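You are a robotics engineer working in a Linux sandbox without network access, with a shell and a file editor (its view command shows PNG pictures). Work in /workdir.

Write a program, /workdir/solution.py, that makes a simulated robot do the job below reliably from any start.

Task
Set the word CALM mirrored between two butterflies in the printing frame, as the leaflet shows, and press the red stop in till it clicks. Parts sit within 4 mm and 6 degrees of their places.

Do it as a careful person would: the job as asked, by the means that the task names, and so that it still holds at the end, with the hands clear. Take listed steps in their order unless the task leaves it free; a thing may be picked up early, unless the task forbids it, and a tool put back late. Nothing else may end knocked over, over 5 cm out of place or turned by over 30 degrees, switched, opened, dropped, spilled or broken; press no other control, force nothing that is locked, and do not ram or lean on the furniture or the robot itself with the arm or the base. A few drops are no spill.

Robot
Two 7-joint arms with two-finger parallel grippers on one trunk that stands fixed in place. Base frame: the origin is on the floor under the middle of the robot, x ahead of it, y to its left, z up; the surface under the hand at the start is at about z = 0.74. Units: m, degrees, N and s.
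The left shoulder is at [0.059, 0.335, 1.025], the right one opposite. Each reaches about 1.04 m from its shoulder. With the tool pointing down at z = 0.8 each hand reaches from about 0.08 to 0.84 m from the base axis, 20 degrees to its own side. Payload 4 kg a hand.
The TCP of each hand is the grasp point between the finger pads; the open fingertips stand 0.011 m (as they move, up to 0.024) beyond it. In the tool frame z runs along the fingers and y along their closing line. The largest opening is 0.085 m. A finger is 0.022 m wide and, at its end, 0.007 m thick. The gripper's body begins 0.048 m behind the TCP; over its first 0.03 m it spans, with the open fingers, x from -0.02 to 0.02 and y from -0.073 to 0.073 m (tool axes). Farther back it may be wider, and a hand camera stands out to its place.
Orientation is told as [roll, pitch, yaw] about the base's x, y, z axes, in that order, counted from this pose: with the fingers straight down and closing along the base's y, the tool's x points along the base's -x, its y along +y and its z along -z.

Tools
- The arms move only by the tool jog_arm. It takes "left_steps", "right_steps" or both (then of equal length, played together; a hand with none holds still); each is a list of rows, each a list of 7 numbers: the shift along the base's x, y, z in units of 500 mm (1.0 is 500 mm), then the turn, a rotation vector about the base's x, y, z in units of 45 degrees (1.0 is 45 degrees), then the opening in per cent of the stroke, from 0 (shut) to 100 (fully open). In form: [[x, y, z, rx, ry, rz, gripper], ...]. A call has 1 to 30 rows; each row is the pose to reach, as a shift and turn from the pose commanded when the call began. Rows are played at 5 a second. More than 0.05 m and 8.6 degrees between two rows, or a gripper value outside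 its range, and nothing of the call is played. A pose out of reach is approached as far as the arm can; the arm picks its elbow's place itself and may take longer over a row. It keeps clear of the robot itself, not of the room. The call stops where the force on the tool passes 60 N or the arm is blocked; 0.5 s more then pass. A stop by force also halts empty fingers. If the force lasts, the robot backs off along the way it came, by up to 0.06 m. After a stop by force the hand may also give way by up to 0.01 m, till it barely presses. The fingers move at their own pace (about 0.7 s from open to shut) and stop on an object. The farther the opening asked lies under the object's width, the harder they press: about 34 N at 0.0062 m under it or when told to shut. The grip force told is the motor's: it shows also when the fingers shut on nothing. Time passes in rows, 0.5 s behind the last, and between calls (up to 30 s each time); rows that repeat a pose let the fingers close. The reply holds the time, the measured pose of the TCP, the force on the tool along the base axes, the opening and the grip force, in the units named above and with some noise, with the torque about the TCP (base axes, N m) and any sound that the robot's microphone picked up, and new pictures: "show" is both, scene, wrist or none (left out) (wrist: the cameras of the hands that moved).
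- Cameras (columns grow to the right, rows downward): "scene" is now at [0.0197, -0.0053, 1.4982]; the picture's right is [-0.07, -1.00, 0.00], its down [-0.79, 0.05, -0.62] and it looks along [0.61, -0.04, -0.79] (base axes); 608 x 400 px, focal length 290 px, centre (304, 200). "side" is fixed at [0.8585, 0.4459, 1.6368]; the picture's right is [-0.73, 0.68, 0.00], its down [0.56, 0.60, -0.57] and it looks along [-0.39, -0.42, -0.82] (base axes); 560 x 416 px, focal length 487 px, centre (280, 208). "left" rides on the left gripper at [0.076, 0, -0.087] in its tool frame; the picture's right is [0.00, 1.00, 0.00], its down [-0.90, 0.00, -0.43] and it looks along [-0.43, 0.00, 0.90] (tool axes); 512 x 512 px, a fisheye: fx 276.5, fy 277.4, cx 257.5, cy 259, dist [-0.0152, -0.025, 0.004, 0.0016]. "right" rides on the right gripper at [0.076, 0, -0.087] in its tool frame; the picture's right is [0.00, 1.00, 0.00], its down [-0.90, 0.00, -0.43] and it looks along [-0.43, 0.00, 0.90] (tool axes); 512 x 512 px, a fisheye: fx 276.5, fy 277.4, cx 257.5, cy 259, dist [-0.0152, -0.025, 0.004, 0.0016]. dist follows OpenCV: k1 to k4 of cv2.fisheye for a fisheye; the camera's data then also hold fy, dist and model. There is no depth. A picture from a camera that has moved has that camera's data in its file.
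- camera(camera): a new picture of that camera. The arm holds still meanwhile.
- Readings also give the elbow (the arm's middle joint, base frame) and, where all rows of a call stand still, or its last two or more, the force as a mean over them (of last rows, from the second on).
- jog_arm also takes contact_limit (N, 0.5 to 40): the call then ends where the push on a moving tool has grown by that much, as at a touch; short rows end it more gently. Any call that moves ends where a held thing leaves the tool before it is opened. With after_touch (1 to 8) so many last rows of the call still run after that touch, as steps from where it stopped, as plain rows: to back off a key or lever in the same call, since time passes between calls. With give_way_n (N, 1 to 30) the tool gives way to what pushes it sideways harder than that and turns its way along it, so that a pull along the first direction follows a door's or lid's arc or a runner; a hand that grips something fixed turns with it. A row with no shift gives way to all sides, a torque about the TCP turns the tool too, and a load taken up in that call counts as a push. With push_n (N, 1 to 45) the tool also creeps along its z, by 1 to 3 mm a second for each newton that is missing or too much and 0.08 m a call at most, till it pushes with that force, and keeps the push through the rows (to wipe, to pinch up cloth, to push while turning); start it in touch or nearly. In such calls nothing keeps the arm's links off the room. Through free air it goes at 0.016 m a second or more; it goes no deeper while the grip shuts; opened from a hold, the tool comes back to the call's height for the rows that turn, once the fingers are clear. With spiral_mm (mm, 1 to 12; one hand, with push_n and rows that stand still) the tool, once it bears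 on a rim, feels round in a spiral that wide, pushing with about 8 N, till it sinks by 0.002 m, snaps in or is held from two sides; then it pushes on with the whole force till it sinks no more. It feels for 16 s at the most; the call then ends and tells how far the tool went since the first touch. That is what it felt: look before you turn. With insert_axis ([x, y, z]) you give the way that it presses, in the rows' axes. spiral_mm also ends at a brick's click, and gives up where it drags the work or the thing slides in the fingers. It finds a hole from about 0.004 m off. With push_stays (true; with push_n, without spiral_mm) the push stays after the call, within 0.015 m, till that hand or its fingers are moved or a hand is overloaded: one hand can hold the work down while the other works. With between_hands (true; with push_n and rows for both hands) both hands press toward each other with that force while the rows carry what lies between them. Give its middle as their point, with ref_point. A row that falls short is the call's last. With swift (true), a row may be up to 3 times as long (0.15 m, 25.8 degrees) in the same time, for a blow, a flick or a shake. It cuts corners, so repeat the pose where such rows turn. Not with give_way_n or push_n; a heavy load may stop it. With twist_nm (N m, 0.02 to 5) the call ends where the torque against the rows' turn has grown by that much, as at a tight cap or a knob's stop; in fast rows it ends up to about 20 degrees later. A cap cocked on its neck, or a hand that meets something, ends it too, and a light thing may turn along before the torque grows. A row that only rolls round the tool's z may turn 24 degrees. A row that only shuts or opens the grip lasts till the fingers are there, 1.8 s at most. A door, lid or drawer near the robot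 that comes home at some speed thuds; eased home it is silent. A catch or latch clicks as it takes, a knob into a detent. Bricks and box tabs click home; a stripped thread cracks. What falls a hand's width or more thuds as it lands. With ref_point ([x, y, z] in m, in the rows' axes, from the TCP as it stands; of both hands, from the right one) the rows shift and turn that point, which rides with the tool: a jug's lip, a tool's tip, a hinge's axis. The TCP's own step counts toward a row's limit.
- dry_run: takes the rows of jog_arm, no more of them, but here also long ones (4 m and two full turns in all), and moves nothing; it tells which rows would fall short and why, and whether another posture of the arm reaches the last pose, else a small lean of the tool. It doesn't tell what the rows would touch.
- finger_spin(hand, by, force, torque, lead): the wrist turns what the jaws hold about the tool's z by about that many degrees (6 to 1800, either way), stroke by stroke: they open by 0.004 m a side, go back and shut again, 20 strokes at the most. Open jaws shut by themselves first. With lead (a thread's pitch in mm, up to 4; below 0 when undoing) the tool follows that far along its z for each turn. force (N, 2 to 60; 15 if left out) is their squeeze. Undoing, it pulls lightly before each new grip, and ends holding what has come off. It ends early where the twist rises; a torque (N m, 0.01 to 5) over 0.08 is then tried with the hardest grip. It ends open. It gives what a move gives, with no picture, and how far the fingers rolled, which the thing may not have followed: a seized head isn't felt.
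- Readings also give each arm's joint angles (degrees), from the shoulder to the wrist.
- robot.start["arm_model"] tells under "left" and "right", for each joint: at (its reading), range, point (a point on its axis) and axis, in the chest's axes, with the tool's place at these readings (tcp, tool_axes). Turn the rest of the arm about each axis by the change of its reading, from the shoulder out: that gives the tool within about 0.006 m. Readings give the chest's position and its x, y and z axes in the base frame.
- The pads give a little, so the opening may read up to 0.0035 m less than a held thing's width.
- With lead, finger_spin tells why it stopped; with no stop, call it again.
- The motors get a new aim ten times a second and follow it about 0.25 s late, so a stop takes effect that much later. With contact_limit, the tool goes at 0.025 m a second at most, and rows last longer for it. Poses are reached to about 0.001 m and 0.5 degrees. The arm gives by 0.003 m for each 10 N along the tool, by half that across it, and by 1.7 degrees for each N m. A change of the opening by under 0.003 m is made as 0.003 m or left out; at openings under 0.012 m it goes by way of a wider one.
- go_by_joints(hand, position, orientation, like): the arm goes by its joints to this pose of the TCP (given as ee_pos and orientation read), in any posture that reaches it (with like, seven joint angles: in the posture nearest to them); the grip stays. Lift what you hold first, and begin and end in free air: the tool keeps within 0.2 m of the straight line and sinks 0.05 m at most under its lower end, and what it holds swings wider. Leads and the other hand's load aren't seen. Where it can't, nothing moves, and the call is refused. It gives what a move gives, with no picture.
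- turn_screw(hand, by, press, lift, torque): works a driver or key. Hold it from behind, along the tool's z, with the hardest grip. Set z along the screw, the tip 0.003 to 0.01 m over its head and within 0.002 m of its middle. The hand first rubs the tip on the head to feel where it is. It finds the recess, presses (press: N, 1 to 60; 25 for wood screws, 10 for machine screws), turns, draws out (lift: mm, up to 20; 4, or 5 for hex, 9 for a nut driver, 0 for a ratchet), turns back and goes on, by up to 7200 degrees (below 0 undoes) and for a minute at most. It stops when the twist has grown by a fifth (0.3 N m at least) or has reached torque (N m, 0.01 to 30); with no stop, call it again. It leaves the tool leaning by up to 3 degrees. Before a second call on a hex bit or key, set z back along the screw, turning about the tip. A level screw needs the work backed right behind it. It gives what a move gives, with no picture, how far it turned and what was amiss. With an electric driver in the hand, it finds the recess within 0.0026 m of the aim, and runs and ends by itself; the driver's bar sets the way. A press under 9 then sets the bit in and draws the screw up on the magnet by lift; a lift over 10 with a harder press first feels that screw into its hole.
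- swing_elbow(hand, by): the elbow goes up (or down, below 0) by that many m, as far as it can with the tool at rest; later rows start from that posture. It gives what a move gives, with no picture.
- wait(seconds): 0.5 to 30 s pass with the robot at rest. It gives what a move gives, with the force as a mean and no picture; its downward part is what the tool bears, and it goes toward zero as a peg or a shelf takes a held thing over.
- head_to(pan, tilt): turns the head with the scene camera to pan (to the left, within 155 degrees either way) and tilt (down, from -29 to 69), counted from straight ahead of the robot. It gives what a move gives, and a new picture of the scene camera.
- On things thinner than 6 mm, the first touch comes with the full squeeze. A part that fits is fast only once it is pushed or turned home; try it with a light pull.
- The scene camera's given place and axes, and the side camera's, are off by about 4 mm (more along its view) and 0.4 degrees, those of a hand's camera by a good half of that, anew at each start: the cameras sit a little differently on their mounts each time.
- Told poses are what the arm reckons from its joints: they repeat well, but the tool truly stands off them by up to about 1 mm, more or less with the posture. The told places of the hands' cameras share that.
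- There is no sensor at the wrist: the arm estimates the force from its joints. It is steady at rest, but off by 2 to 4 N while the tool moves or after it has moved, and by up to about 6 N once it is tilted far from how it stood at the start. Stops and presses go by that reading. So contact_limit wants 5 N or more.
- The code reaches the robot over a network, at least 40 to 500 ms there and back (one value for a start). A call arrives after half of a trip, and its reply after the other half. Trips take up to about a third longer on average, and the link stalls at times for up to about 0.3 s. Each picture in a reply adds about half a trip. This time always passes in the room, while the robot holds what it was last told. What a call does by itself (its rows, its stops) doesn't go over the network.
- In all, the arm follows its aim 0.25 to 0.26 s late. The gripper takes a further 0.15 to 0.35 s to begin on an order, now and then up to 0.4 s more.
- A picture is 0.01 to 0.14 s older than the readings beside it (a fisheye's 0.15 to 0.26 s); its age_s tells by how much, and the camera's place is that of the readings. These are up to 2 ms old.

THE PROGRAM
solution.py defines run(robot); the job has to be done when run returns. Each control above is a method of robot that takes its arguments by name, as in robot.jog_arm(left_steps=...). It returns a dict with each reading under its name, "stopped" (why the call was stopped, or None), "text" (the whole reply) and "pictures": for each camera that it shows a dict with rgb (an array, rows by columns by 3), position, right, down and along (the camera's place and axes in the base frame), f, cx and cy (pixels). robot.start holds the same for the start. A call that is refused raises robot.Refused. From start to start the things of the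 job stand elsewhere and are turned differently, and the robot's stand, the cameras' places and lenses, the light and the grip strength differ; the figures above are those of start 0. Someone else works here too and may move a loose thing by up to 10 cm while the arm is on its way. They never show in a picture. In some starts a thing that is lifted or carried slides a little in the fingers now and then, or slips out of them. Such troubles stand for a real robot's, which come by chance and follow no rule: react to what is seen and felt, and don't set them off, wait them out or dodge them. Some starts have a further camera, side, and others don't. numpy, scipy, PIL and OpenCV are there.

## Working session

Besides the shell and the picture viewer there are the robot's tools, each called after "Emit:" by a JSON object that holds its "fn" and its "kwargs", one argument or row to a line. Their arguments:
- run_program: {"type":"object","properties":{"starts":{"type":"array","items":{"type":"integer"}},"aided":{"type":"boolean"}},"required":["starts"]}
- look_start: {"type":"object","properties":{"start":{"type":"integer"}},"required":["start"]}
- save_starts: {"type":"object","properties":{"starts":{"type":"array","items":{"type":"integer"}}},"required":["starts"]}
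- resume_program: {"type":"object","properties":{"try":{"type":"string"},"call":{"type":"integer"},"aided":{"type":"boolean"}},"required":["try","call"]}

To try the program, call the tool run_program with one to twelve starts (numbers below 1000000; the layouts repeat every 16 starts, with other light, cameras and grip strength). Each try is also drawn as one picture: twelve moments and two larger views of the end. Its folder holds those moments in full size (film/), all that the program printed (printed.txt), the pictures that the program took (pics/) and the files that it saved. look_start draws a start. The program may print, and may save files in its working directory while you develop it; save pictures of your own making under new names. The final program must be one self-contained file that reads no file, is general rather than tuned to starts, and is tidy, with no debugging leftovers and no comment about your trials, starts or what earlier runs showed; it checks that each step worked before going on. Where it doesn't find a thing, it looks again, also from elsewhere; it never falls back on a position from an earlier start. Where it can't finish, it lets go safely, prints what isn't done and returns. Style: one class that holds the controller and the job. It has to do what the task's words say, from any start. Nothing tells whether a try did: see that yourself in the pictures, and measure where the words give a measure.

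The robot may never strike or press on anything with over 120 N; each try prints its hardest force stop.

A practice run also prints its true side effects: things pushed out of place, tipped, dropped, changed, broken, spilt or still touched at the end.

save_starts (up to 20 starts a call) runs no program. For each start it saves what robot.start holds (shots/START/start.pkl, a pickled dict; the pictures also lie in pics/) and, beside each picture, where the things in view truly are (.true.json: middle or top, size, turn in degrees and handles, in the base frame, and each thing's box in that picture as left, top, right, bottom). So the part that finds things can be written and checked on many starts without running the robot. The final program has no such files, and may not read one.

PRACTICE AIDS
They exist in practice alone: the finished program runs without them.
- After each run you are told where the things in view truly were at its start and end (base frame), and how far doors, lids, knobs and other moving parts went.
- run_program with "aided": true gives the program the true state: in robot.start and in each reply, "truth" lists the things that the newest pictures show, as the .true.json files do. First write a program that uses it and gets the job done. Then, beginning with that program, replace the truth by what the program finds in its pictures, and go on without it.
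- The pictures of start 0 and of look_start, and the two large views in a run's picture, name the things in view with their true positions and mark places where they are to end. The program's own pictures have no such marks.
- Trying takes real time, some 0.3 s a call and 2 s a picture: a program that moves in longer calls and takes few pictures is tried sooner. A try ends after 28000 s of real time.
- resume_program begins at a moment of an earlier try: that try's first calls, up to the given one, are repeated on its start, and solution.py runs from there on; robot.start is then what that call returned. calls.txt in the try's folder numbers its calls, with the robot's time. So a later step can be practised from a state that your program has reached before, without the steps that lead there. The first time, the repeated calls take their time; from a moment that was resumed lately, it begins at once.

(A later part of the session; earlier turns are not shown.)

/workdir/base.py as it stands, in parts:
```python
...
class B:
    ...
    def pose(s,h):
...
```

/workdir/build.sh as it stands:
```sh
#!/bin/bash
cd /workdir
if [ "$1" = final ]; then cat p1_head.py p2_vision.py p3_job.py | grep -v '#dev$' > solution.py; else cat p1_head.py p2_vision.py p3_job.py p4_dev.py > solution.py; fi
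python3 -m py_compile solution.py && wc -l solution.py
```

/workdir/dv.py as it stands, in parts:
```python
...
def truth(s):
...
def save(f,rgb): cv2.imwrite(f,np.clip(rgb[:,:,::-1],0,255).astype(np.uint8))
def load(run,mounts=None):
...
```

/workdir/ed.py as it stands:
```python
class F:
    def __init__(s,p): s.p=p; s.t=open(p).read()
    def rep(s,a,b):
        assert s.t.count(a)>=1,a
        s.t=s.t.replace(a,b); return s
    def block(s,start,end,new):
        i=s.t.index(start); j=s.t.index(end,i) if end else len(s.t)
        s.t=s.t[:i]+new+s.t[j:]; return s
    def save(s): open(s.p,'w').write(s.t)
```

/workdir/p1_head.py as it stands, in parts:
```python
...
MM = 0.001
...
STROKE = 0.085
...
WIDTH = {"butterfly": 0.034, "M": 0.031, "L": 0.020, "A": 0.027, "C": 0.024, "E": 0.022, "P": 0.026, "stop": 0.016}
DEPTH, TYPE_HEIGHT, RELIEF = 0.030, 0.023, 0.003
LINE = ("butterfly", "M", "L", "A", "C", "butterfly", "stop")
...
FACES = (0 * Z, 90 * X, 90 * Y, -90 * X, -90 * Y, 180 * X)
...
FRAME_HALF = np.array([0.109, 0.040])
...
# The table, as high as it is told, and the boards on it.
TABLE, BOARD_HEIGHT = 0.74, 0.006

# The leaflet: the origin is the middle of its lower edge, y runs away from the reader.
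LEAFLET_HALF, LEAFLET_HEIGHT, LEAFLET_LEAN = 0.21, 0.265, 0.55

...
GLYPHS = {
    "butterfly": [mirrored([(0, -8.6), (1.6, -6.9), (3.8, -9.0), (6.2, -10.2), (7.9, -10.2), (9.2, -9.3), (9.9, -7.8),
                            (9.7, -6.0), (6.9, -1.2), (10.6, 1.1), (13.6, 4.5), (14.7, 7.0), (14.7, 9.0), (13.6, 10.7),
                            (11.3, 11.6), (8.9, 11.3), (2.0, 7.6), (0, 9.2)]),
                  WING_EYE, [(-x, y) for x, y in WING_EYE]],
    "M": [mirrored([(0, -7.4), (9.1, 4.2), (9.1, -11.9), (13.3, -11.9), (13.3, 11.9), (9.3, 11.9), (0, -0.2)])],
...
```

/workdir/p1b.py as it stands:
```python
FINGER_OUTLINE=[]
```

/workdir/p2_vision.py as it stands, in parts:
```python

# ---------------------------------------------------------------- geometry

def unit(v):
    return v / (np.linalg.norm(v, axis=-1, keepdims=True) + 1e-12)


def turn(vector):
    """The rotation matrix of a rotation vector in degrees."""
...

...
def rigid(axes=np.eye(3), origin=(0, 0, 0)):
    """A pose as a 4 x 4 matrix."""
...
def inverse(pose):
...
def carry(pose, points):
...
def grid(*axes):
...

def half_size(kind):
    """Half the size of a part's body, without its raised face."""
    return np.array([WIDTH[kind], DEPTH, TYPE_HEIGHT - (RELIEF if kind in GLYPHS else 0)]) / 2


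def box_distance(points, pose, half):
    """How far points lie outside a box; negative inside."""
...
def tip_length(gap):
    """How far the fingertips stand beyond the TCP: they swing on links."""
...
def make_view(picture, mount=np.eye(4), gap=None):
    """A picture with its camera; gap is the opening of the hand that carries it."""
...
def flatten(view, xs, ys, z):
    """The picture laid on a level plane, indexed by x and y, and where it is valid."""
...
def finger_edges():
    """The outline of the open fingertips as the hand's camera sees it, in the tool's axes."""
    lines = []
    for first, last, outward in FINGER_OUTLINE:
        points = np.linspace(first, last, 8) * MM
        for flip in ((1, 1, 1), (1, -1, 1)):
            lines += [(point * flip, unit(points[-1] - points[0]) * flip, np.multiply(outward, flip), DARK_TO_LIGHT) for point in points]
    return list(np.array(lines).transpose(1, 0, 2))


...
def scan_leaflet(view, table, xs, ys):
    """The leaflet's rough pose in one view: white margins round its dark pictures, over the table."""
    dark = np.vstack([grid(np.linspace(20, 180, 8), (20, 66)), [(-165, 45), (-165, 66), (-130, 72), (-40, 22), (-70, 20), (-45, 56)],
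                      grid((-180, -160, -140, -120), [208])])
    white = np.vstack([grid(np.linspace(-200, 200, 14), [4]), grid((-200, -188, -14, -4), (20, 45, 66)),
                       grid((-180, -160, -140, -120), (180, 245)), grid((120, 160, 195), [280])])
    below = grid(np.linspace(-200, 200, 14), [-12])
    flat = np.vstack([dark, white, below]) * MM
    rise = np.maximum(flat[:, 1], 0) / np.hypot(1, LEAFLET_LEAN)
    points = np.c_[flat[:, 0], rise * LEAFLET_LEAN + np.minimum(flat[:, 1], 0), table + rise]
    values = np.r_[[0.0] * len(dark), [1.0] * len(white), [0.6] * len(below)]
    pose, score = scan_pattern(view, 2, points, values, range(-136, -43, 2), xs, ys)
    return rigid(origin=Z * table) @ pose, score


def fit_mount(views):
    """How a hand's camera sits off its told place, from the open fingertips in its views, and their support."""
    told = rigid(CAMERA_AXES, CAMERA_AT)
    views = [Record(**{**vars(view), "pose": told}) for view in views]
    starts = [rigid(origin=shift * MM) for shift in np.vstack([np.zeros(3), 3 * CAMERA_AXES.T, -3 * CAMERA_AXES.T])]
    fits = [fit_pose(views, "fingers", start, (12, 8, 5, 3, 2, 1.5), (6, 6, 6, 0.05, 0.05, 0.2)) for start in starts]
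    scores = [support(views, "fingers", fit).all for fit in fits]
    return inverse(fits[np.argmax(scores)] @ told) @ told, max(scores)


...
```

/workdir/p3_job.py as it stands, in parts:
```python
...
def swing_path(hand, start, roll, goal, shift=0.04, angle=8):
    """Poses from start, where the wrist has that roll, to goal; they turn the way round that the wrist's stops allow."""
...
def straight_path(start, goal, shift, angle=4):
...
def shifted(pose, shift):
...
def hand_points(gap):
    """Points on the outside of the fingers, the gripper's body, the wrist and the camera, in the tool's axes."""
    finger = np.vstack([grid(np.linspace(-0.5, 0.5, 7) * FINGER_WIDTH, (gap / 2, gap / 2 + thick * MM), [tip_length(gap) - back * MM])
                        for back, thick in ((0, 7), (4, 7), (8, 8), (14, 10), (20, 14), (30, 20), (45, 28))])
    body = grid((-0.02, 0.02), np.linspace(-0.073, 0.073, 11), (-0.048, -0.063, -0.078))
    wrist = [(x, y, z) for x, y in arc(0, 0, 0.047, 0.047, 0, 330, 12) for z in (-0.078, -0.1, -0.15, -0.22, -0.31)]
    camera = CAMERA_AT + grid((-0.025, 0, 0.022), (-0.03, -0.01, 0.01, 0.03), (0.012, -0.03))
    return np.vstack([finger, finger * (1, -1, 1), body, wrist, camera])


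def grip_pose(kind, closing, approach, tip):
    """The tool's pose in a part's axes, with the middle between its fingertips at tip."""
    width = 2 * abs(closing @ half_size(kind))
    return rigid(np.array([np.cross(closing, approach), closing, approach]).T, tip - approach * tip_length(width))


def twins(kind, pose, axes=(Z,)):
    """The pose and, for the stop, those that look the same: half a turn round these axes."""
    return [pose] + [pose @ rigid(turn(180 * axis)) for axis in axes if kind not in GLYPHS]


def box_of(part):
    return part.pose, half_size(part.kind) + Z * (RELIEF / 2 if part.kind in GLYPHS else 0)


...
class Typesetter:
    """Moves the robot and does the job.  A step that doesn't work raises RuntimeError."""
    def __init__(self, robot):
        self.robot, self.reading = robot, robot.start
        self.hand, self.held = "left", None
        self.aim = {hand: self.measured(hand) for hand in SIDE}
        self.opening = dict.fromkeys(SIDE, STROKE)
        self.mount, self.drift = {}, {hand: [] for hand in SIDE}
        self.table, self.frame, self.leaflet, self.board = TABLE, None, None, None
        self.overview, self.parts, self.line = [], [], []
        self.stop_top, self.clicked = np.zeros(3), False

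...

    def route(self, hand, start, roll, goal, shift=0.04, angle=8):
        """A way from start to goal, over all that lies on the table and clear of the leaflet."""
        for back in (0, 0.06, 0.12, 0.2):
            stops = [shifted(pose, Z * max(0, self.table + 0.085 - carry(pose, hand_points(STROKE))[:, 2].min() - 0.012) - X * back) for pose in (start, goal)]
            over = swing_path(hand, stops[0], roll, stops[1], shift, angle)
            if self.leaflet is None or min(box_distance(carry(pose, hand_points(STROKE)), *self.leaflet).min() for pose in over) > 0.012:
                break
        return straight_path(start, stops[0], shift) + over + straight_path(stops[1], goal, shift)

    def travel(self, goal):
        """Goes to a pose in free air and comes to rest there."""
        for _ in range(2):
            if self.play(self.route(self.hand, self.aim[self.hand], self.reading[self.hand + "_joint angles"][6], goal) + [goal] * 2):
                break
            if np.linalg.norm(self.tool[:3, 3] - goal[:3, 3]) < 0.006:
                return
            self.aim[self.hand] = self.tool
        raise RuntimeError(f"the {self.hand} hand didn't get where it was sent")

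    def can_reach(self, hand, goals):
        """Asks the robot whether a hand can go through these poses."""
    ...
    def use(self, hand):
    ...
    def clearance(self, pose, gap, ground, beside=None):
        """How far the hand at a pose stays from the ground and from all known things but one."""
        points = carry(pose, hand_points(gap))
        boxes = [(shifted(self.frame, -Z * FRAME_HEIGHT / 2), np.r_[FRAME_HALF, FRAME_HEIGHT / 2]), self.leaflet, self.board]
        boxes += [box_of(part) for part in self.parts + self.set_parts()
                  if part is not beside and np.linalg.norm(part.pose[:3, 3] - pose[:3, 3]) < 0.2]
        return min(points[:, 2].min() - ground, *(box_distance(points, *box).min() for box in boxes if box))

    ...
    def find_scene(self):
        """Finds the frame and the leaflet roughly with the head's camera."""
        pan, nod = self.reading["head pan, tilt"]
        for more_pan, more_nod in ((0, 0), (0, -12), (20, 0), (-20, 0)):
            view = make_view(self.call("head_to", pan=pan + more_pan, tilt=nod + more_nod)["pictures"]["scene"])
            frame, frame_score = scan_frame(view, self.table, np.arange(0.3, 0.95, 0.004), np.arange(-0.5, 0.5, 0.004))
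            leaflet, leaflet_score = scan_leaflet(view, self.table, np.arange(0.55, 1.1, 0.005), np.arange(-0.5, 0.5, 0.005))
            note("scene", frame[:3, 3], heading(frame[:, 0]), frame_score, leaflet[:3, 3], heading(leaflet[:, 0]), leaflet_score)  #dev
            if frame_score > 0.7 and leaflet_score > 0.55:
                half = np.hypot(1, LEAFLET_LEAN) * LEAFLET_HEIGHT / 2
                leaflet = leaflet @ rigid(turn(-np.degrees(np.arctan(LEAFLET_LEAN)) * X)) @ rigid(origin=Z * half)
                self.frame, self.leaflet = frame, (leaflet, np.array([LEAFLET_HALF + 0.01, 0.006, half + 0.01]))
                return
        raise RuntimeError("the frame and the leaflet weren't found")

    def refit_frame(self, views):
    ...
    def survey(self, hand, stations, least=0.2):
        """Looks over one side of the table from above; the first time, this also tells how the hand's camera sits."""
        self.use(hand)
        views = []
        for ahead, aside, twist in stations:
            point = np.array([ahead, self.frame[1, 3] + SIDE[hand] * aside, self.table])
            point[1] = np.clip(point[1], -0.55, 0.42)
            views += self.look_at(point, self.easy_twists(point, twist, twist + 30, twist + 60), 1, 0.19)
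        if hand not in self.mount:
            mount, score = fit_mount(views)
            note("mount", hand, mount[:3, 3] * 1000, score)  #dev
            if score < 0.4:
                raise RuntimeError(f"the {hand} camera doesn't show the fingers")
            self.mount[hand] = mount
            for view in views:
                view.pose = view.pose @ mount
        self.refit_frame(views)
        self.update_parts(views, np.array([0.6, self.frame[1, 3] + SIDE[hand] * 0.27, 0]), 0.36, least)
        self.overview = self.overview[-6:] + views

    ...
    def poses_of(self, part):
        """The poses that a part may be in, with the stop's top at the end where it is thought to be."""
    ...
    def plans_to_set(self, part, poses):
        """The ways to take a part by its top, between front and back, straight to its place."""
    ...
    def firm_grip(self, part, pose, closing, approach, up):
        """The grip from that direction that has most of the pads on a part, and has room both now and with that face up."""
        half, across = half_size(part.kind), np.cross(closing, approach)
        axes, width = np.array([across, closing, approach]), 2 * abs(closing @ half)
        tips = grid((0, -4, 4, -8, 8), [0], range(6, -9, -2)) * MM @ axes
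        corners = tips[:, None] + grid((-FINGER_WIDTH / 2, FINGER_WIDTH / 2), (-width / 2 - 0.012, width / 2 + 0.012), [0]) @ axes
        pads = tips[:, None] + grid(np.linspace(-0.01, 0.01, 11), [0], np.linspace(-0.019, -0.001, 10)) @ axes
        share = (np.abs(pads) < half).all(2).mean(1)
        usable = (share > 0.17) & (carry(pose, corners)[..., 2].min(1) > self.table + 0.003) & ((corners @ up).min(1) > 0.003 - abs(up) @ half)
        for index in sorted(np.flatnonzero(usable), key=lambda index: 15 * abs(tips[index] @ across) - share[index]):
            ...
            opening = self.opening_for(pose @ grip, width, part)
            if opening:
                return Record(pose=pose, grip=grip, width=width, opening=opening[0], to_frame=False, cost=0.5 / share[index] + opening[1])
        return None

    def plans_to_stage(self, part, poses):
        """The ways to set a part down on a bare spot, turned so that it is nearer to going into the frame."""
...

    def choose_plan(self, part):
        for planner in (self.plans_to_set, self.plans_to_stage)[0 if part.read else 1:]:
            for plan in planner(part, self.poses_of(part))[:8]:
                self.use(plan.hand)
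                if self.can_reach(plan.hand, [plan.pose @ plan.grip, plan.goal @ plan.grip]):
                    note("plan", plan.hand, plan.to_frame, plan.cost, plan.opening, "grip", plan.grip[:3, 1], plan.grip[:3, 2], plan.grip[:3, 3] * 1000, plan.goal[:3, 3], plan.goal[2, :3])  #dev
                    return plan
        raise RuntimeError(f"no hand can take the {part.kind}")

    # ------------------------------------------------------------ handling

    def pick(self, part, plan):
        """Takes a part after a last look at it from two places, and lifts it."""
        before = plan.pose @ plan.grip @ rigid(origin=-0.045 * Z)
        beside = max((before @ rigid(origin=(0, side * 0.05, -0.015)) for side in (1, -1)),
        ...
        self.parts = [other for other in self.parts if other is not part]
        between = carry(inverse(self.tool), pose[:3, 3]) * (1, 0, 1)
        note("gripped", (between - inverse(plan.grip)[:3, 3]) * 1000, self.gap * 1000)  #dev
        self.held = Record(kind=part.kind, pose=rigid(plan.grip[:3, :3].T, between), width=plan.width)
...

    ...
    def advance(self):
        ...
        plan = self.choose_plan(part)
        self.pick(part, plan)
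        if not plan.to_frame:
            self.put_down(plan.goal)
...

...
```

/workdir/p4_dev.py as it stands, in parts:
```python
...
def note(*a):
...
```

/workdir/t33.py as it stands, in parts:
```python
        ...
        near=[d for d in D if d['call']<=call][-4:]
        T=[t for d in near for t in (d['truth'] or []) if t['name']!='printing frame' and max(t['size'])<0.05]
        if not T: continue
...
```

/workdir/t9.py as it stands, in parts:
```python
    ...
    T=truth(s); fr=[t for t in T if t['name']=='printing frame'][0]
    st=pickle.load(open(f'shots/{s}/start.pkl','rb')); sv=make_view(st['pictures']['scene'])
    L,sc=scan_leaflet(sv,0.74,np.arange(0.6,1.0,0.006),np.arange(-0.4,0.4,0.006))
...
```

View /workdir/v/a.png

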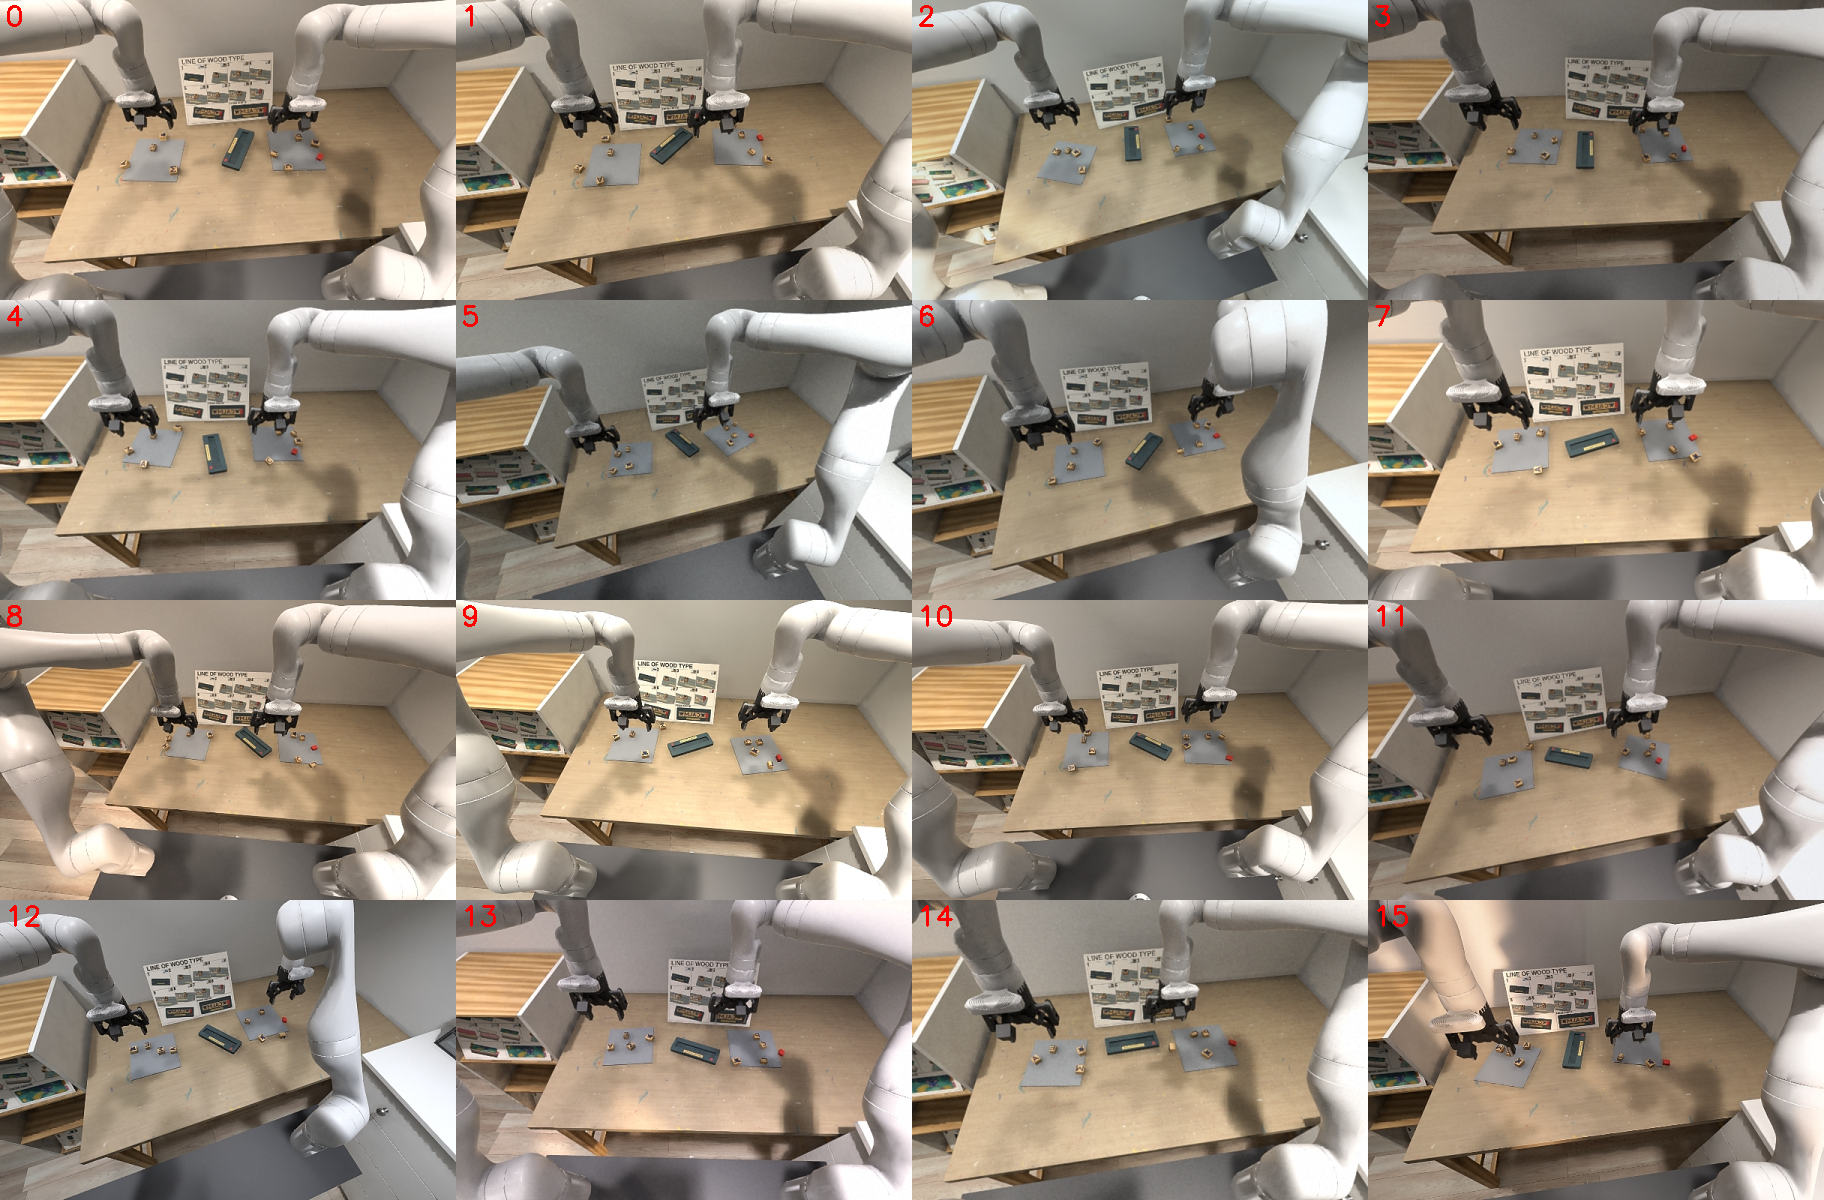

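```bash
cd /workdir && cat > t36.py <<'E'
from dv import *
import sys
z=float(sys.argv[1])
ims=[]
xs=np.arange(1.1,0.1,-0.004); ys=np.arange(1.0,-0.8,-0.004)
for s in range(16):
    S=pickle.load(open(f'shots/{s}/start.pkl','rb')); v=make_view(S['pictures']['scene'])
    im,ok=flatten(v,xs,ys,z); im=(im*ok[...,None]).astype(np.uint8).copy()
    for y in (0.7,0.6,0.5,0.4,0,-0.5,-0.6,-0.7): cv2.line(im,(int((1-y)/0.004),0),(int((1-y)/0.004),250),(0,255,255) if y in(0.5,-0.5) else (0,0,255),1)
    for x in (0.3,0.6,0.9): cv2.line(im,(0,int((1.1-x)/0.004)),(450,int((1.1-x)/0.004)),(0,0,255),1)
    cv2.putText(im,str(s),(5,25),0,0.9,(255,0,0),2); ims.append(im)
save('v/a.png',np.vstack([np.hstack(ims[i:i+4]) for i in range(0,16,4)]))
E
python3 t36.py 0.74
```

```text
(no output)
```

View /workdir/v/a.png

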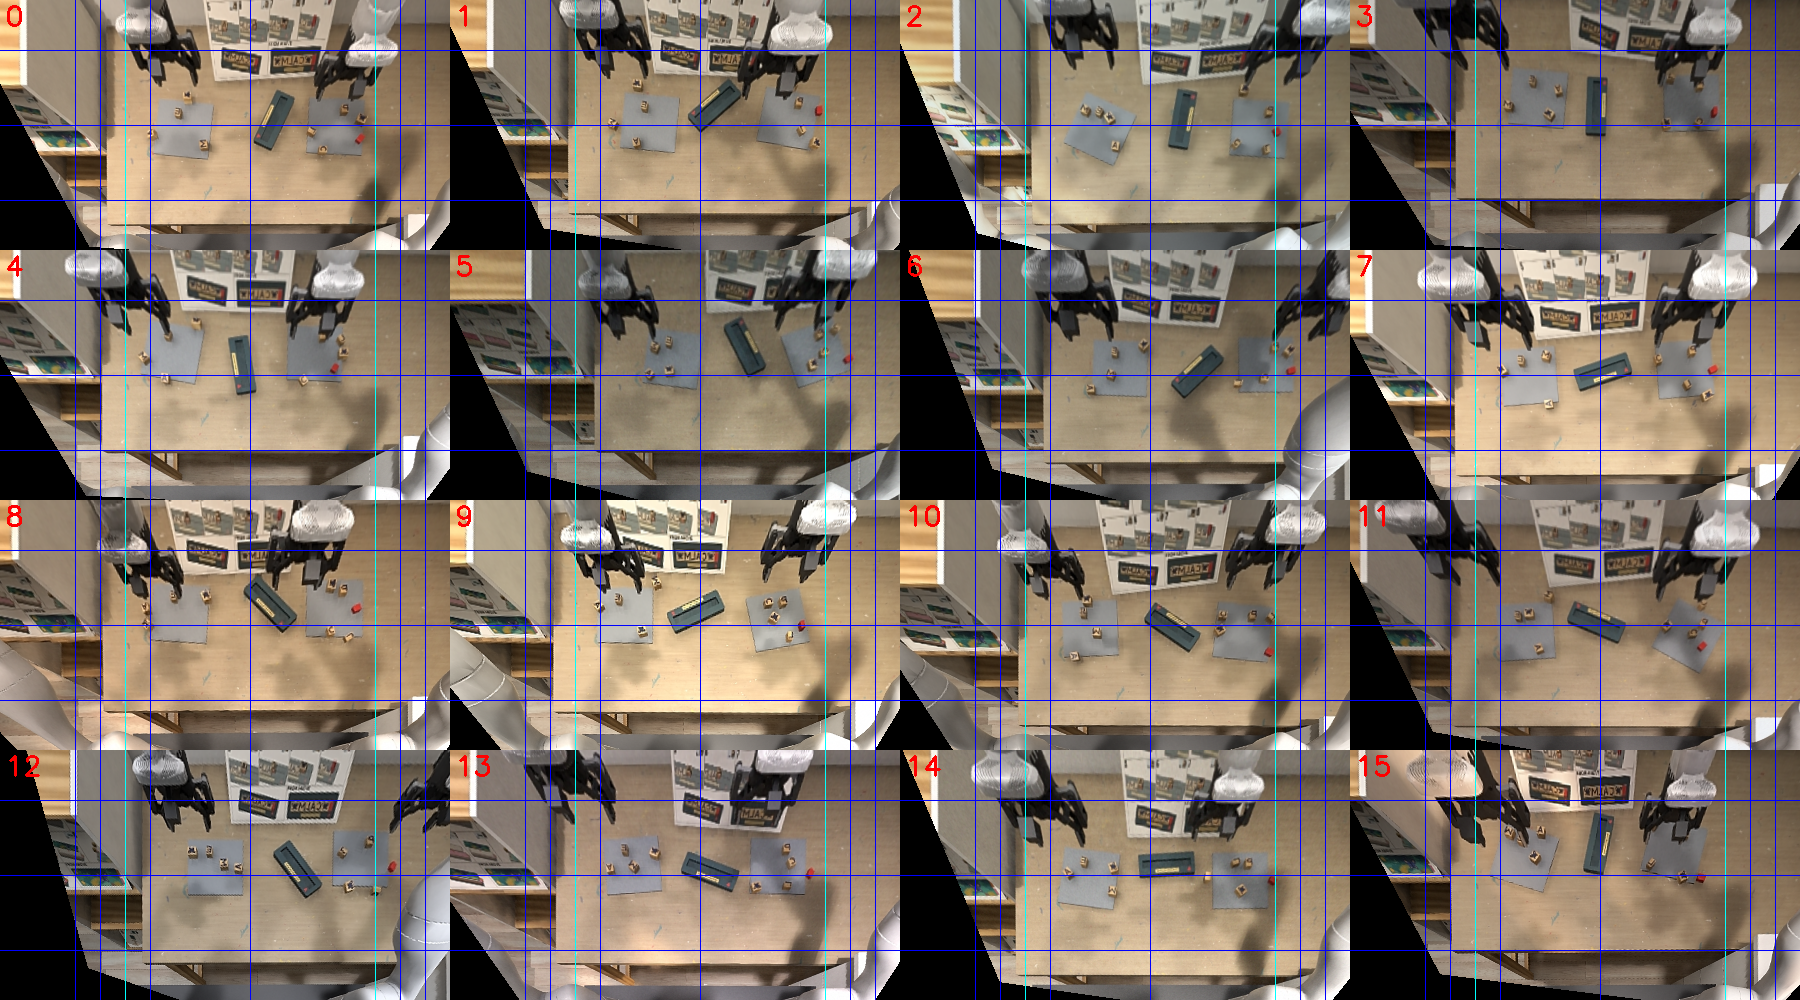

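```bash
cd /workdir && grep -c "leant\|blocked" runs/01[89]*/log.txt runs/020*/log.txt | grep -v ":0"; ls runs/020_start6/pics | head -5; cat > t37.py <<'E'
from dv import *
import os
def find_table_end(view, table):
    xs, ys = np.arange(0.32, 0.9, 0.005), np.arange(0.25, 0.8, 0.003)
    image, valid = flatten(view, xs, ys, table)
    change = np.linalg.norm(ndimage.gaussian_filter(np.log(image + 10), (1, 1.5, 0), order=(0, 1, 0)), axis=-1)
    strength = np.percentile(ndimage.maximum_filter1d(change * valid, 3, axis=1), 45, axis=0)
    k=strength.argmax(); rest=np.abs(ys-ys[k])>0.02
    return ys[k], strength[k], ys[rest][strength[rest].argmax()], strength[rest].max()
for s in range(16):
    S=pickle.load(open(f'shots/{s}/start.pkl','rb')); v=make_view(S['pictures']['scene'])
    out=[np.array(find_table_end(v,0.74))*1000]
    for run in glob.glob(f'runs/0[12][089]_start{s}')[-1:]:
        f=sorted(glob.glob(run+'/pics/*scene.png'))[-1]; d=json.load(open(f[:-3]+'json')); d['rgb']=cv2.imread(f)[:,:,::-1]
        out.append(np.array(find_table_end(make_view(d),0.74))*1000)
    print(s,*out)
E
python3 t37.py
```

```text
runs/020_start8/log.txt:20
000_left.json
000_left.png
000_right.json
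000_right.png
000_scene.json
0 [544.   125.37 571.   122.39] [574.   127.21 541.    87.89]
1 [526.   140.88 562.    81.02] [526.   152.48 496.   125.09]
2 [481.   147.89 511.    74.27] [475.   168.64 694.    86.08]
3 [583.   142.27 613.    61.81] [574.   114.05 607.    68.3 ]
4 [592.   186.73 625.    74.91] [592.   130.48 628.    76.44]
5 [421.   160.33 454.    64.63] [421.   154.74 457.    68.39]
6 [430.   159.6  457.    81.89] [424.   123.96 685.    90.72]
7 [580.   126.28 550.   111.72] [580.   124.02 550.    92.14]
8 [589.   156.61 628.    62.89] [589.   206.53 625.    60.54]
9 [583.   112.07 619.    72.19] [586.   157.62 613.    64.55]
10 [523.   122.39 502.    90.12] [523.   161.62 493.   106.08]
11 [592.   121.17 625.    67.36] [589.   118.39 628.    65.91]
12 [430.   133.55 466.    71.12] [430.   136.52 463.    71.63]
13 [574.   127.41 607.    79.87] [574.   143.03 607.    75.54]
14 [535.   176.47 568.    83.13] [535.   148.76 505.    91.44]
15 [595.   239.3  631.    63.76] [598.   151.43 631.    52.74]
```

```bash
cd /workdir && python3 - <<'E'
import cv2,glob,numpy as np
ims=[]
for s in (12,3,0,8):
    im=cv2.imread(glob.glob(f'shots/{s}/pics/*scene.png')[0]); im=cv2.resize(im,None,fx=1.5,fy=1.5,interpolation=cv2.INTER_CUBIC); cv2.putText(im,str(s),(5,25),0,0.9,(0,0,255),2); ims.append(im)
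cv2.imwrite('v/a.png',np.vstack([np.hstack(ims[i:i+2]) for i in range(0,4,2)]))
E
```

```text
(no output)
```

View /workdir/v/a.png

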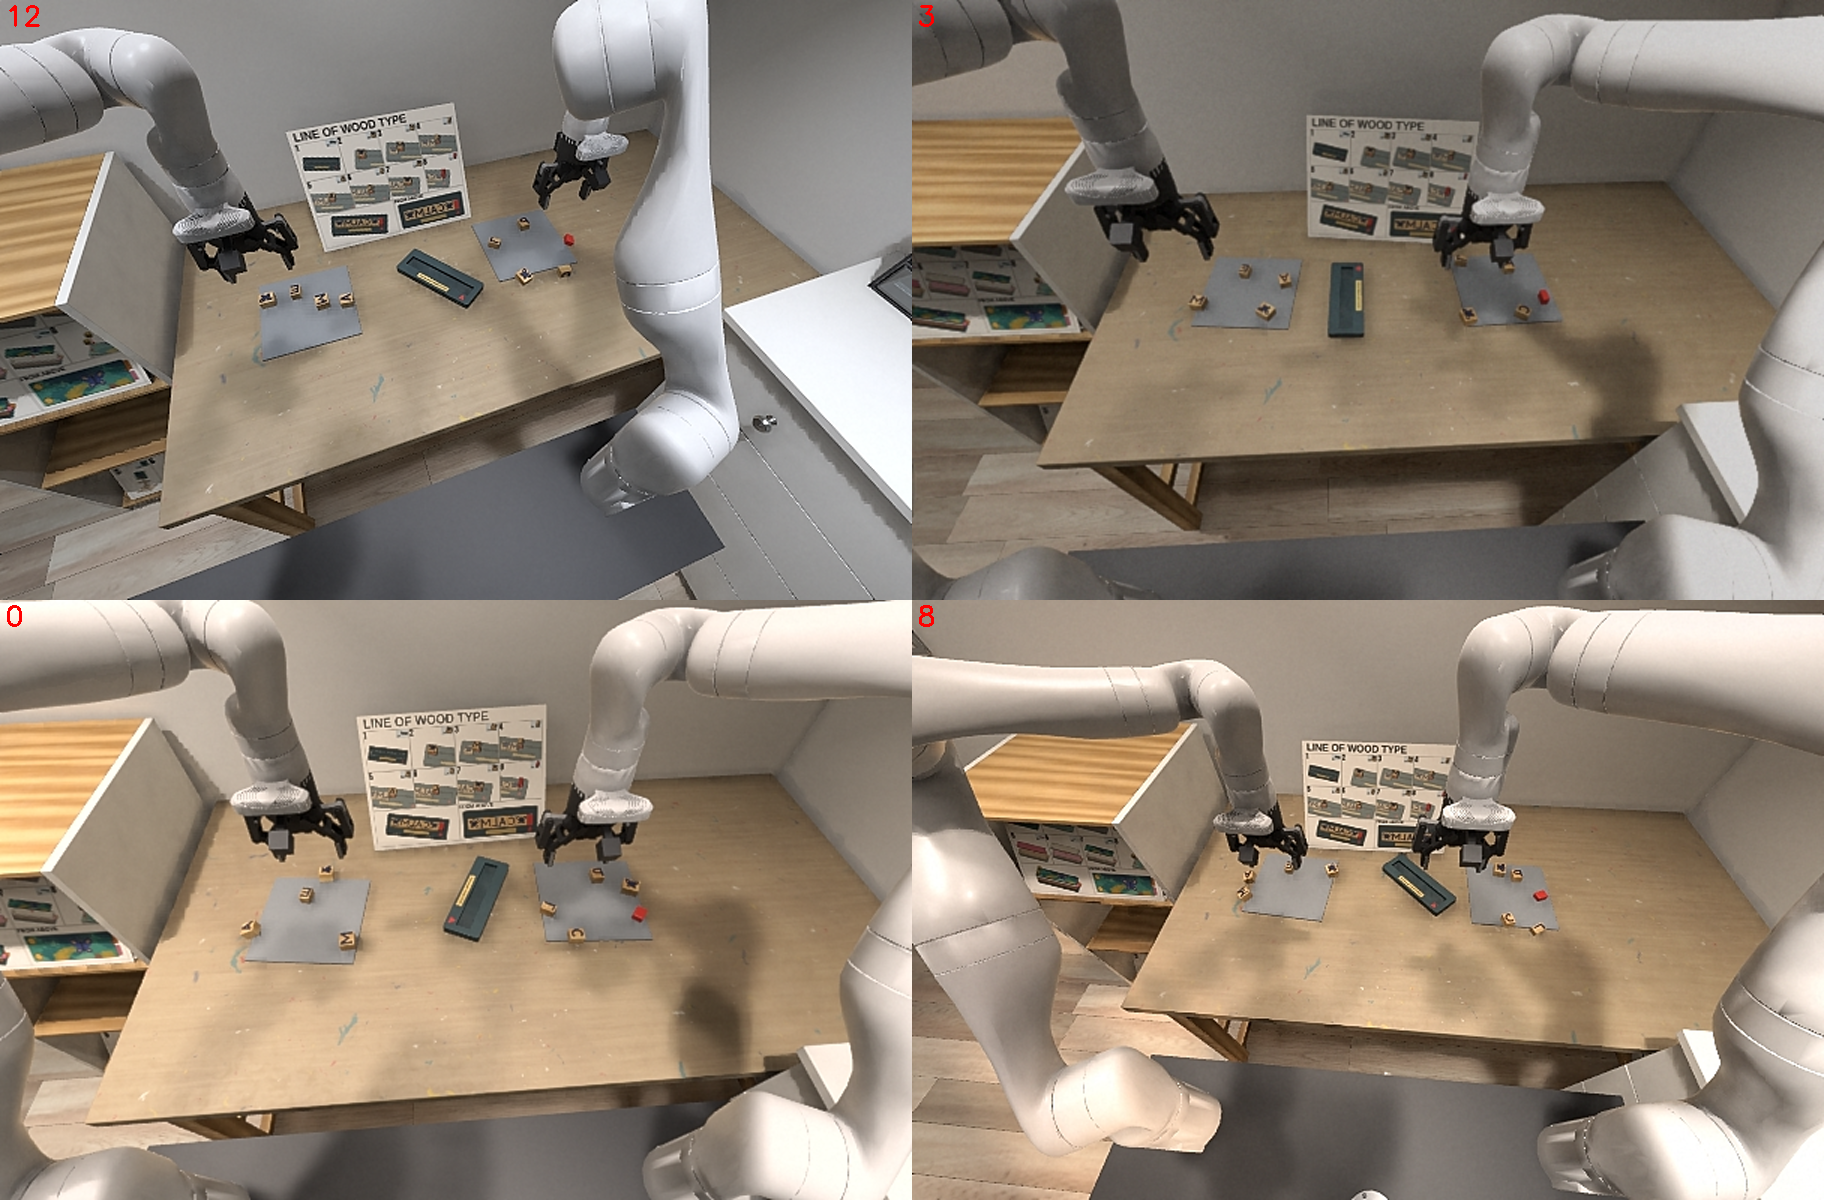

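```bash
cd /workdir && cat > t38.py <<'E'
from dv import *
P={12:[(160,526),(68,303),(724,310)],3:[(126,463),(108,238),(769,405)],0:[(87,522),(50,273),(800,448)],8:[(212,407),(206,225),(772,431)]}
rays=[[],[]]
for s,p in P.items():
    v=make_view(pickle.load(open(f'shots/{s}/start.pkl','rb'))['pictures']['scene'])
    d=[v.pose[:3,:3]@np.r_[(np.array(q)/1.5-v.centre)/v.focal,1] for q in p]; o=v.pose[:3,3]
    c=o+d[0]*(0.74-o[2])/d[0][2]; print(s,'corner',c*1000)
    for k in (0,1): rays[k].append((o-c*(1,1,0),unit(d[k+1])))
for R in rays:
    A=sum(np.eye(3)-np.outer(d,d) for o,d in R); b=sum((np.eye(3)-np.outer(d,d))@o for o,d in R); x=np.linalg.solve(A,b)
    print(x*1000,[round(np.linalg.norm(np.cross(x-o,d))*1000,1) for o,d in R])
E
python3 t38.py
```

```text
12 corner [251.25 428.17 740.  ]
3 corner [311.07 572.63 740.  ]
0 corner [205.28 567.46 740.  ]
8 corner [257.2  577.12 740.  ]
[ 269.73  -16.76 1032.16] [np.float64(2.3), np.float64(4.3), np.float64(3.4), np.float64(5.5)]
[    1.97 -1107.93   860.5 ] [np.float64(1.7), np.float64(4.3), np.float64(11.6), np.float64(12.0)]
```

```bash
cd /workdir && cat > e2.py <<'E'
from ed import F
h=F('p1_head.py')
h.rep('''TABLE, BOARD_HEIGHT = 0.74, 0.006
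''','''TABLE, BOARD_HEIGHT = 0.74, 0.006
# The room kept free for the shelf at the table's left end: its half size, and how far ahead it begins.
SHELF_HALF, SHELF_FRONT = np.array([0.4, 0.4, 0.33]), 0.45
''').save()
v=F('p2_vision.py')
v.rep('def fit_mount(','''def scan_table_end(view, table):
    """How far to the left the table ends: there the plainest long edge runs straight ahead."""
    xs, ys = np.arange(0.32, 0.9, 0.005), np.arange(0.3, 0.8, 0.003)
    image, valid = flatten(view, xs, ys, table)
    change = np.linalg.norm(ndimage.gaussian_filter(np.log(image + 10), (1, 1.5, 0), order=(0, 1, 0)), axis=-1)
    return ys[np.percentile(ndimage.maximum_filter1d(change * valid, 3, axis=1), 45, axis=0).argmax()]


def fit_mount(''').save()
j=F('p3_job.py')
j.rep('''in the tool's axes."""
    finger =''','''with room to draw back."""
    finger =''')
j.rep("for z in (-0.078, -0.1, -0.15, -0.22, -0.31)]","for z in np.linspace(-0.078, -0.38, 8)]")
j.rep("(0.012, -0.03))","(0.012, -0.03, -0.07))")
j.block('def grip_pose(','def twins(','''def grip_width(kind, closing):
    return abs(closing) @ (WIDTH[kind], DEPTH, TYPE_HEIGHT)


def grip_pose(kind, closing, approach, tip):
    """The tool's pose in a part's axes, with the middle between its fingertips at tip."""
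    return rigid(np.array([np.cross(closing, approach), closing, approach]).T, tip - approach * tip_length(grip_width(kind, closing)))


''')
j.block('def box_of(','\n\n# ------','''def relief(kind):
    return RELIEF if kind in GLYPHS else 0


def box_of(part):
    return part.pose, half_size(part.kind) + Z * relief(part.kind) / 2
''')
j.rep('''        self.table, self.frame, self.leaflet, self.board = TABLE, None, None, None
        self.overview, self.parts, self.line = [], [], []
''','''        self.frame, self.leaflet, self.shelf, self.board = None, None, None, None
        self.overview, self.parts, self.line, self.missed = [], [], [], []
''')
j.t=j.t.replace('self.table','TABLE')
j.block('    def route(','    def travel(','''    def route(self, goal):
        """A way to a pose, over all that lies on the table and clear of the leaflet and the shelf."""
        start, roll, points = self.aim[self.hand], self.reading[self.hand + "_joint angles"][6], hand_points(STROKE)
        for detour in ((0, 0, 0), (-0.06, 0, 0), (0, -0.06, 0), (-0.12, 0, 0), (-0.12, -0.12, 0), (-0.2, 0, 0)):
            stops = [shifted(pose, detour + Z * max(0, TABLE + 0.073 - carry(pose, points)[:, 2].min())) for pose in (start, goal)]
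            over = swing_path(self.hand, stops[0], roll, stops[1])
            if all(box_distance(carry(pose, points), *box).min() > 0.01 for pose in over[:-1] for box in (self.leaflet, self.shelf) if box):
                break
        return straight_path(start, stops[0], 0.04) + over + straight_path(stops[1], goal, 0.04)

''')
j.rep('self.route(self.hand, self.aim[self.hand], self.reading[self.hand + "_joint angles"][6], goal)','self.route(goal)')
j.rep("FRAME_HEIGHT / 2]), self.leaflet, self.board]","FRAME_HEIGHT / 2]), self.leaflet, self.shelf, self.board]")
j.rep('"""Finds the frame and the leaflet roughly','"""Finds the frame, the leaflet and the shelf roughly')
j.rep('''half + 0.01]))
                return''','''half + 0.01]))
                self.shelf = rigid(origin=(SHELF_FRONT, scan_table_end(view, TABLE), TABLE) + SHELF_HALF * (1, 1, 0)), SHELF_HALF
                note("shelf", self.shelf[0][1, 3] - SHELF_HALF[1])  #dev
                return''')
j.rep("np.clip(point[1], -0.55, 0.42)","np.clip(point[1], -0.55, self.shelf[0][1, 3] - SHELF_HALF[1] - 0.14)")
j.rep('''axes, width = np.array([across, closing, approach]), 2 * abs(closing @ half)
        tips = grid((0, -4, 4, -8, 8), [0], range(6, -9, -2)) * MM @ axes
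''','''axes, width = np.array([across, closing, approach]), grip_width(part.kind, closing)
        on_face = abs(closing) * Z * relief(part.kind) / 2
        tips = on_face + grid((0, -4, 4, -8, 8), [0], range(6, -9, -2)) * MM @ axes
''')
j.rep('''                return Record(pose=pose, grip=grip, width=width, opening=opening[0], to_frame=False, cost=0.5 / share[index] + opening[1])''','''                cost = 0.5 / share[index] + opening[1] + on_face.any()
                return Record(pose=pose, grip=grip, width=width, opening=opening[0], to_frame=False, cost=cost)''')
j.block('    def choose_plan(','    # ------------------------------------------------------------ handling','''    def choose_plan(self, part):
        """The best plan that is in reach and whose grip hasn't just missed."""
        for planner in (self.plans_to_set, self.plans_to_stage)[0 if part.read else 1:]:
            plans = [plan for plan in planner(part, self.poses_of(part))
                     if not any(np.allclose(plan.pose @ plan.grip, tool, atol=0.12) for tool in self.missed)]
            for plan in plans[:8]:
                self.use(plan.hand)
                if self.can_reach(plan.hand, [plan.pose @ plan.grip, plan.goal @ plan.grip]):
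                    note("plan", plan.hand, plan.to_frame, plan.cost, plan.opening, "grip", plan.grip[:3, 1], plan.grip[:3, 2], plan.grip[:3, 3] * 1000, plan.goal[:3, 3], plan.goal[2, :3])  #dev
                    return plan
        self.missed = []
        raise RuntimeError(f"no hand can take the {part.kind}")

''')
j.rep('''        between = carry(inverse(self.tool), pose[:3, 3]) * (1, 0, 1)
''','''        between = carry(inverse(self.tool), pose[:3, 3]) * (1, 0, 1) + Y * inverse(plan.grip)[1, 3]
''')
j.rep('''        self.pick(part, plan)
''','''        self.missed.append(plan.pose @ plan.grip)
        self.pick(part, plan)
        self.missed = []
''')
j.save()
E
python3 e2.py && ./build.sh && grep -n "GLYPHS else 0" p2_vision.py p3_job.py
```

```text
1456 solution.py
p2_vision.py:43:    return np.array([WIDTH[kind], DEPTH, TYPE_HEIGHT - (RELIEF if kind in GLYPHS else 0)]) / 2
p3_job.py:79:    return RELIEF if kind in GLYPHS else 0
p3_job.py:661:        return fit.score > (0.55 if kind in GLYPHS else 0.45) and np.linalg.norm(off[:3, 3] - X * MM) < 0.0035 and np.linalg.norm(turn_vector(off[:3, :3])) < 5
```

```bash
cd /workdir && cat > e3.py <<'E'
from ed import F
j=F('p3_job.py'); j.block('def relief(','def box_of(',''); j.save()
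v=F('p2_vision.py'); v.rep('def half_size(','''def relief(kind):
    return RELIEF if kind in GLYPHS else 0


def half_size(''').rep("TYPE_HEIGHT - (RELIEF if kind in GLYPHS else 0)","TYPE_HEIGHT - relief(kind)").save()
E
python3 e3.py; ./build.sh; cat > t39.py <<'E'
from dv import *
import sys
def note(*a): pass
exec(open('p3_job.py').read())
rng=np.random.default_rng(int(sys.argv[1]))
for s in map(int,sys.argv[2:]):
    S=pickle.load(open(f'shots/{s}/start.pkl','rb'))
    job=Typesetter(Record(start=S,head_to=lambda **k:S)); 
    try: job.find_scene()
    except RuntimeError as e: print(s,e); continue
    T=truth(s); fr=[t for t in T if t['name']=='printing frame'][0]
    job.frame=rigid(turn(fr['yaw']*Z),(*fr['centre'][:2],0.76))
    boards=[np.array(t['centre']) for t in T if 'board' in t['name']]
    end=job.shelf[0][1,3]-0.4
    bad=[];n=0; t0=time.time()
    for k in range(14):
        kind=LINE[rng.integers(7)]; job.line=list(LINE[:LINE.index(kind)])
        b=boards[rng.integers(len(boards))]; p=b[:2]+rng.uniform(-0.16,0.16,2)
        if k%3==0: p=np.array([0.42,job.frame[1,3]])+rng.uniform(-0.08,0.08,2)
        face=FACES[rng.integers(6) if k%3==0 or kind=='stop' else 0]
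        up=turn(face)[2].round()
        pose=rigid(turn(rng.uniform(0,360)*Z)@turn(face),(*p,0.746+abs(up)@half_size(kind)+(0.003 if up[2]<0 else 0)))
        if box_distance(pose[:3,3],job.frame,np.r_[FRAME_HALF,0.03])<0.025 or box_distance(pose[:3,3],*job.leaflet)<0.03: continue
        part=Record(kind=kind,pose=pose,read=True); job.parts=[part]; n+=1
        plans=job.plans_to_set(part,job.poses_of(part)) or job.plans_to_stage(part,job.poses_of(part))
        if not plans: bad.append((kind,p,up,round(end-p[1],3),round(box_distance(pose[:3,3],*job.leaflet),3)))
    print(s,round(end,3),n,bad,round(time.time()-t0),flush=True)
E
nproc; for i in 0 1 2 3; do OMP_NUM_THREADS=1 python3 t39.py $i $((i*4)) $((i*4+1)) $((i*4+2)) $((i*4+3)) > /tmp/o$i.txt 2>&1 & done; wait; cat /tmp/o?.txt
```

```text
1456 solution.py
2
0 0.543 14 [] 11
1 0.525 13 [] 6
2 0.477 13 [] 5
3 0.582 14 [] 7
4 0.591 14 [] 7
5 0.42 14 [] 9
6 0.426 14 [] 8
7 0.579 14 [] 7
8 0.588 14 [] 9
9 0.585 14 [] 6
10 0.522 12 [] 7
11 0.591 14 [] 6
12 0.429 14 [] 6
13 0.573 14 [] 8
14 0.537 14 [] 8
15 0.597 14 [] 6
```

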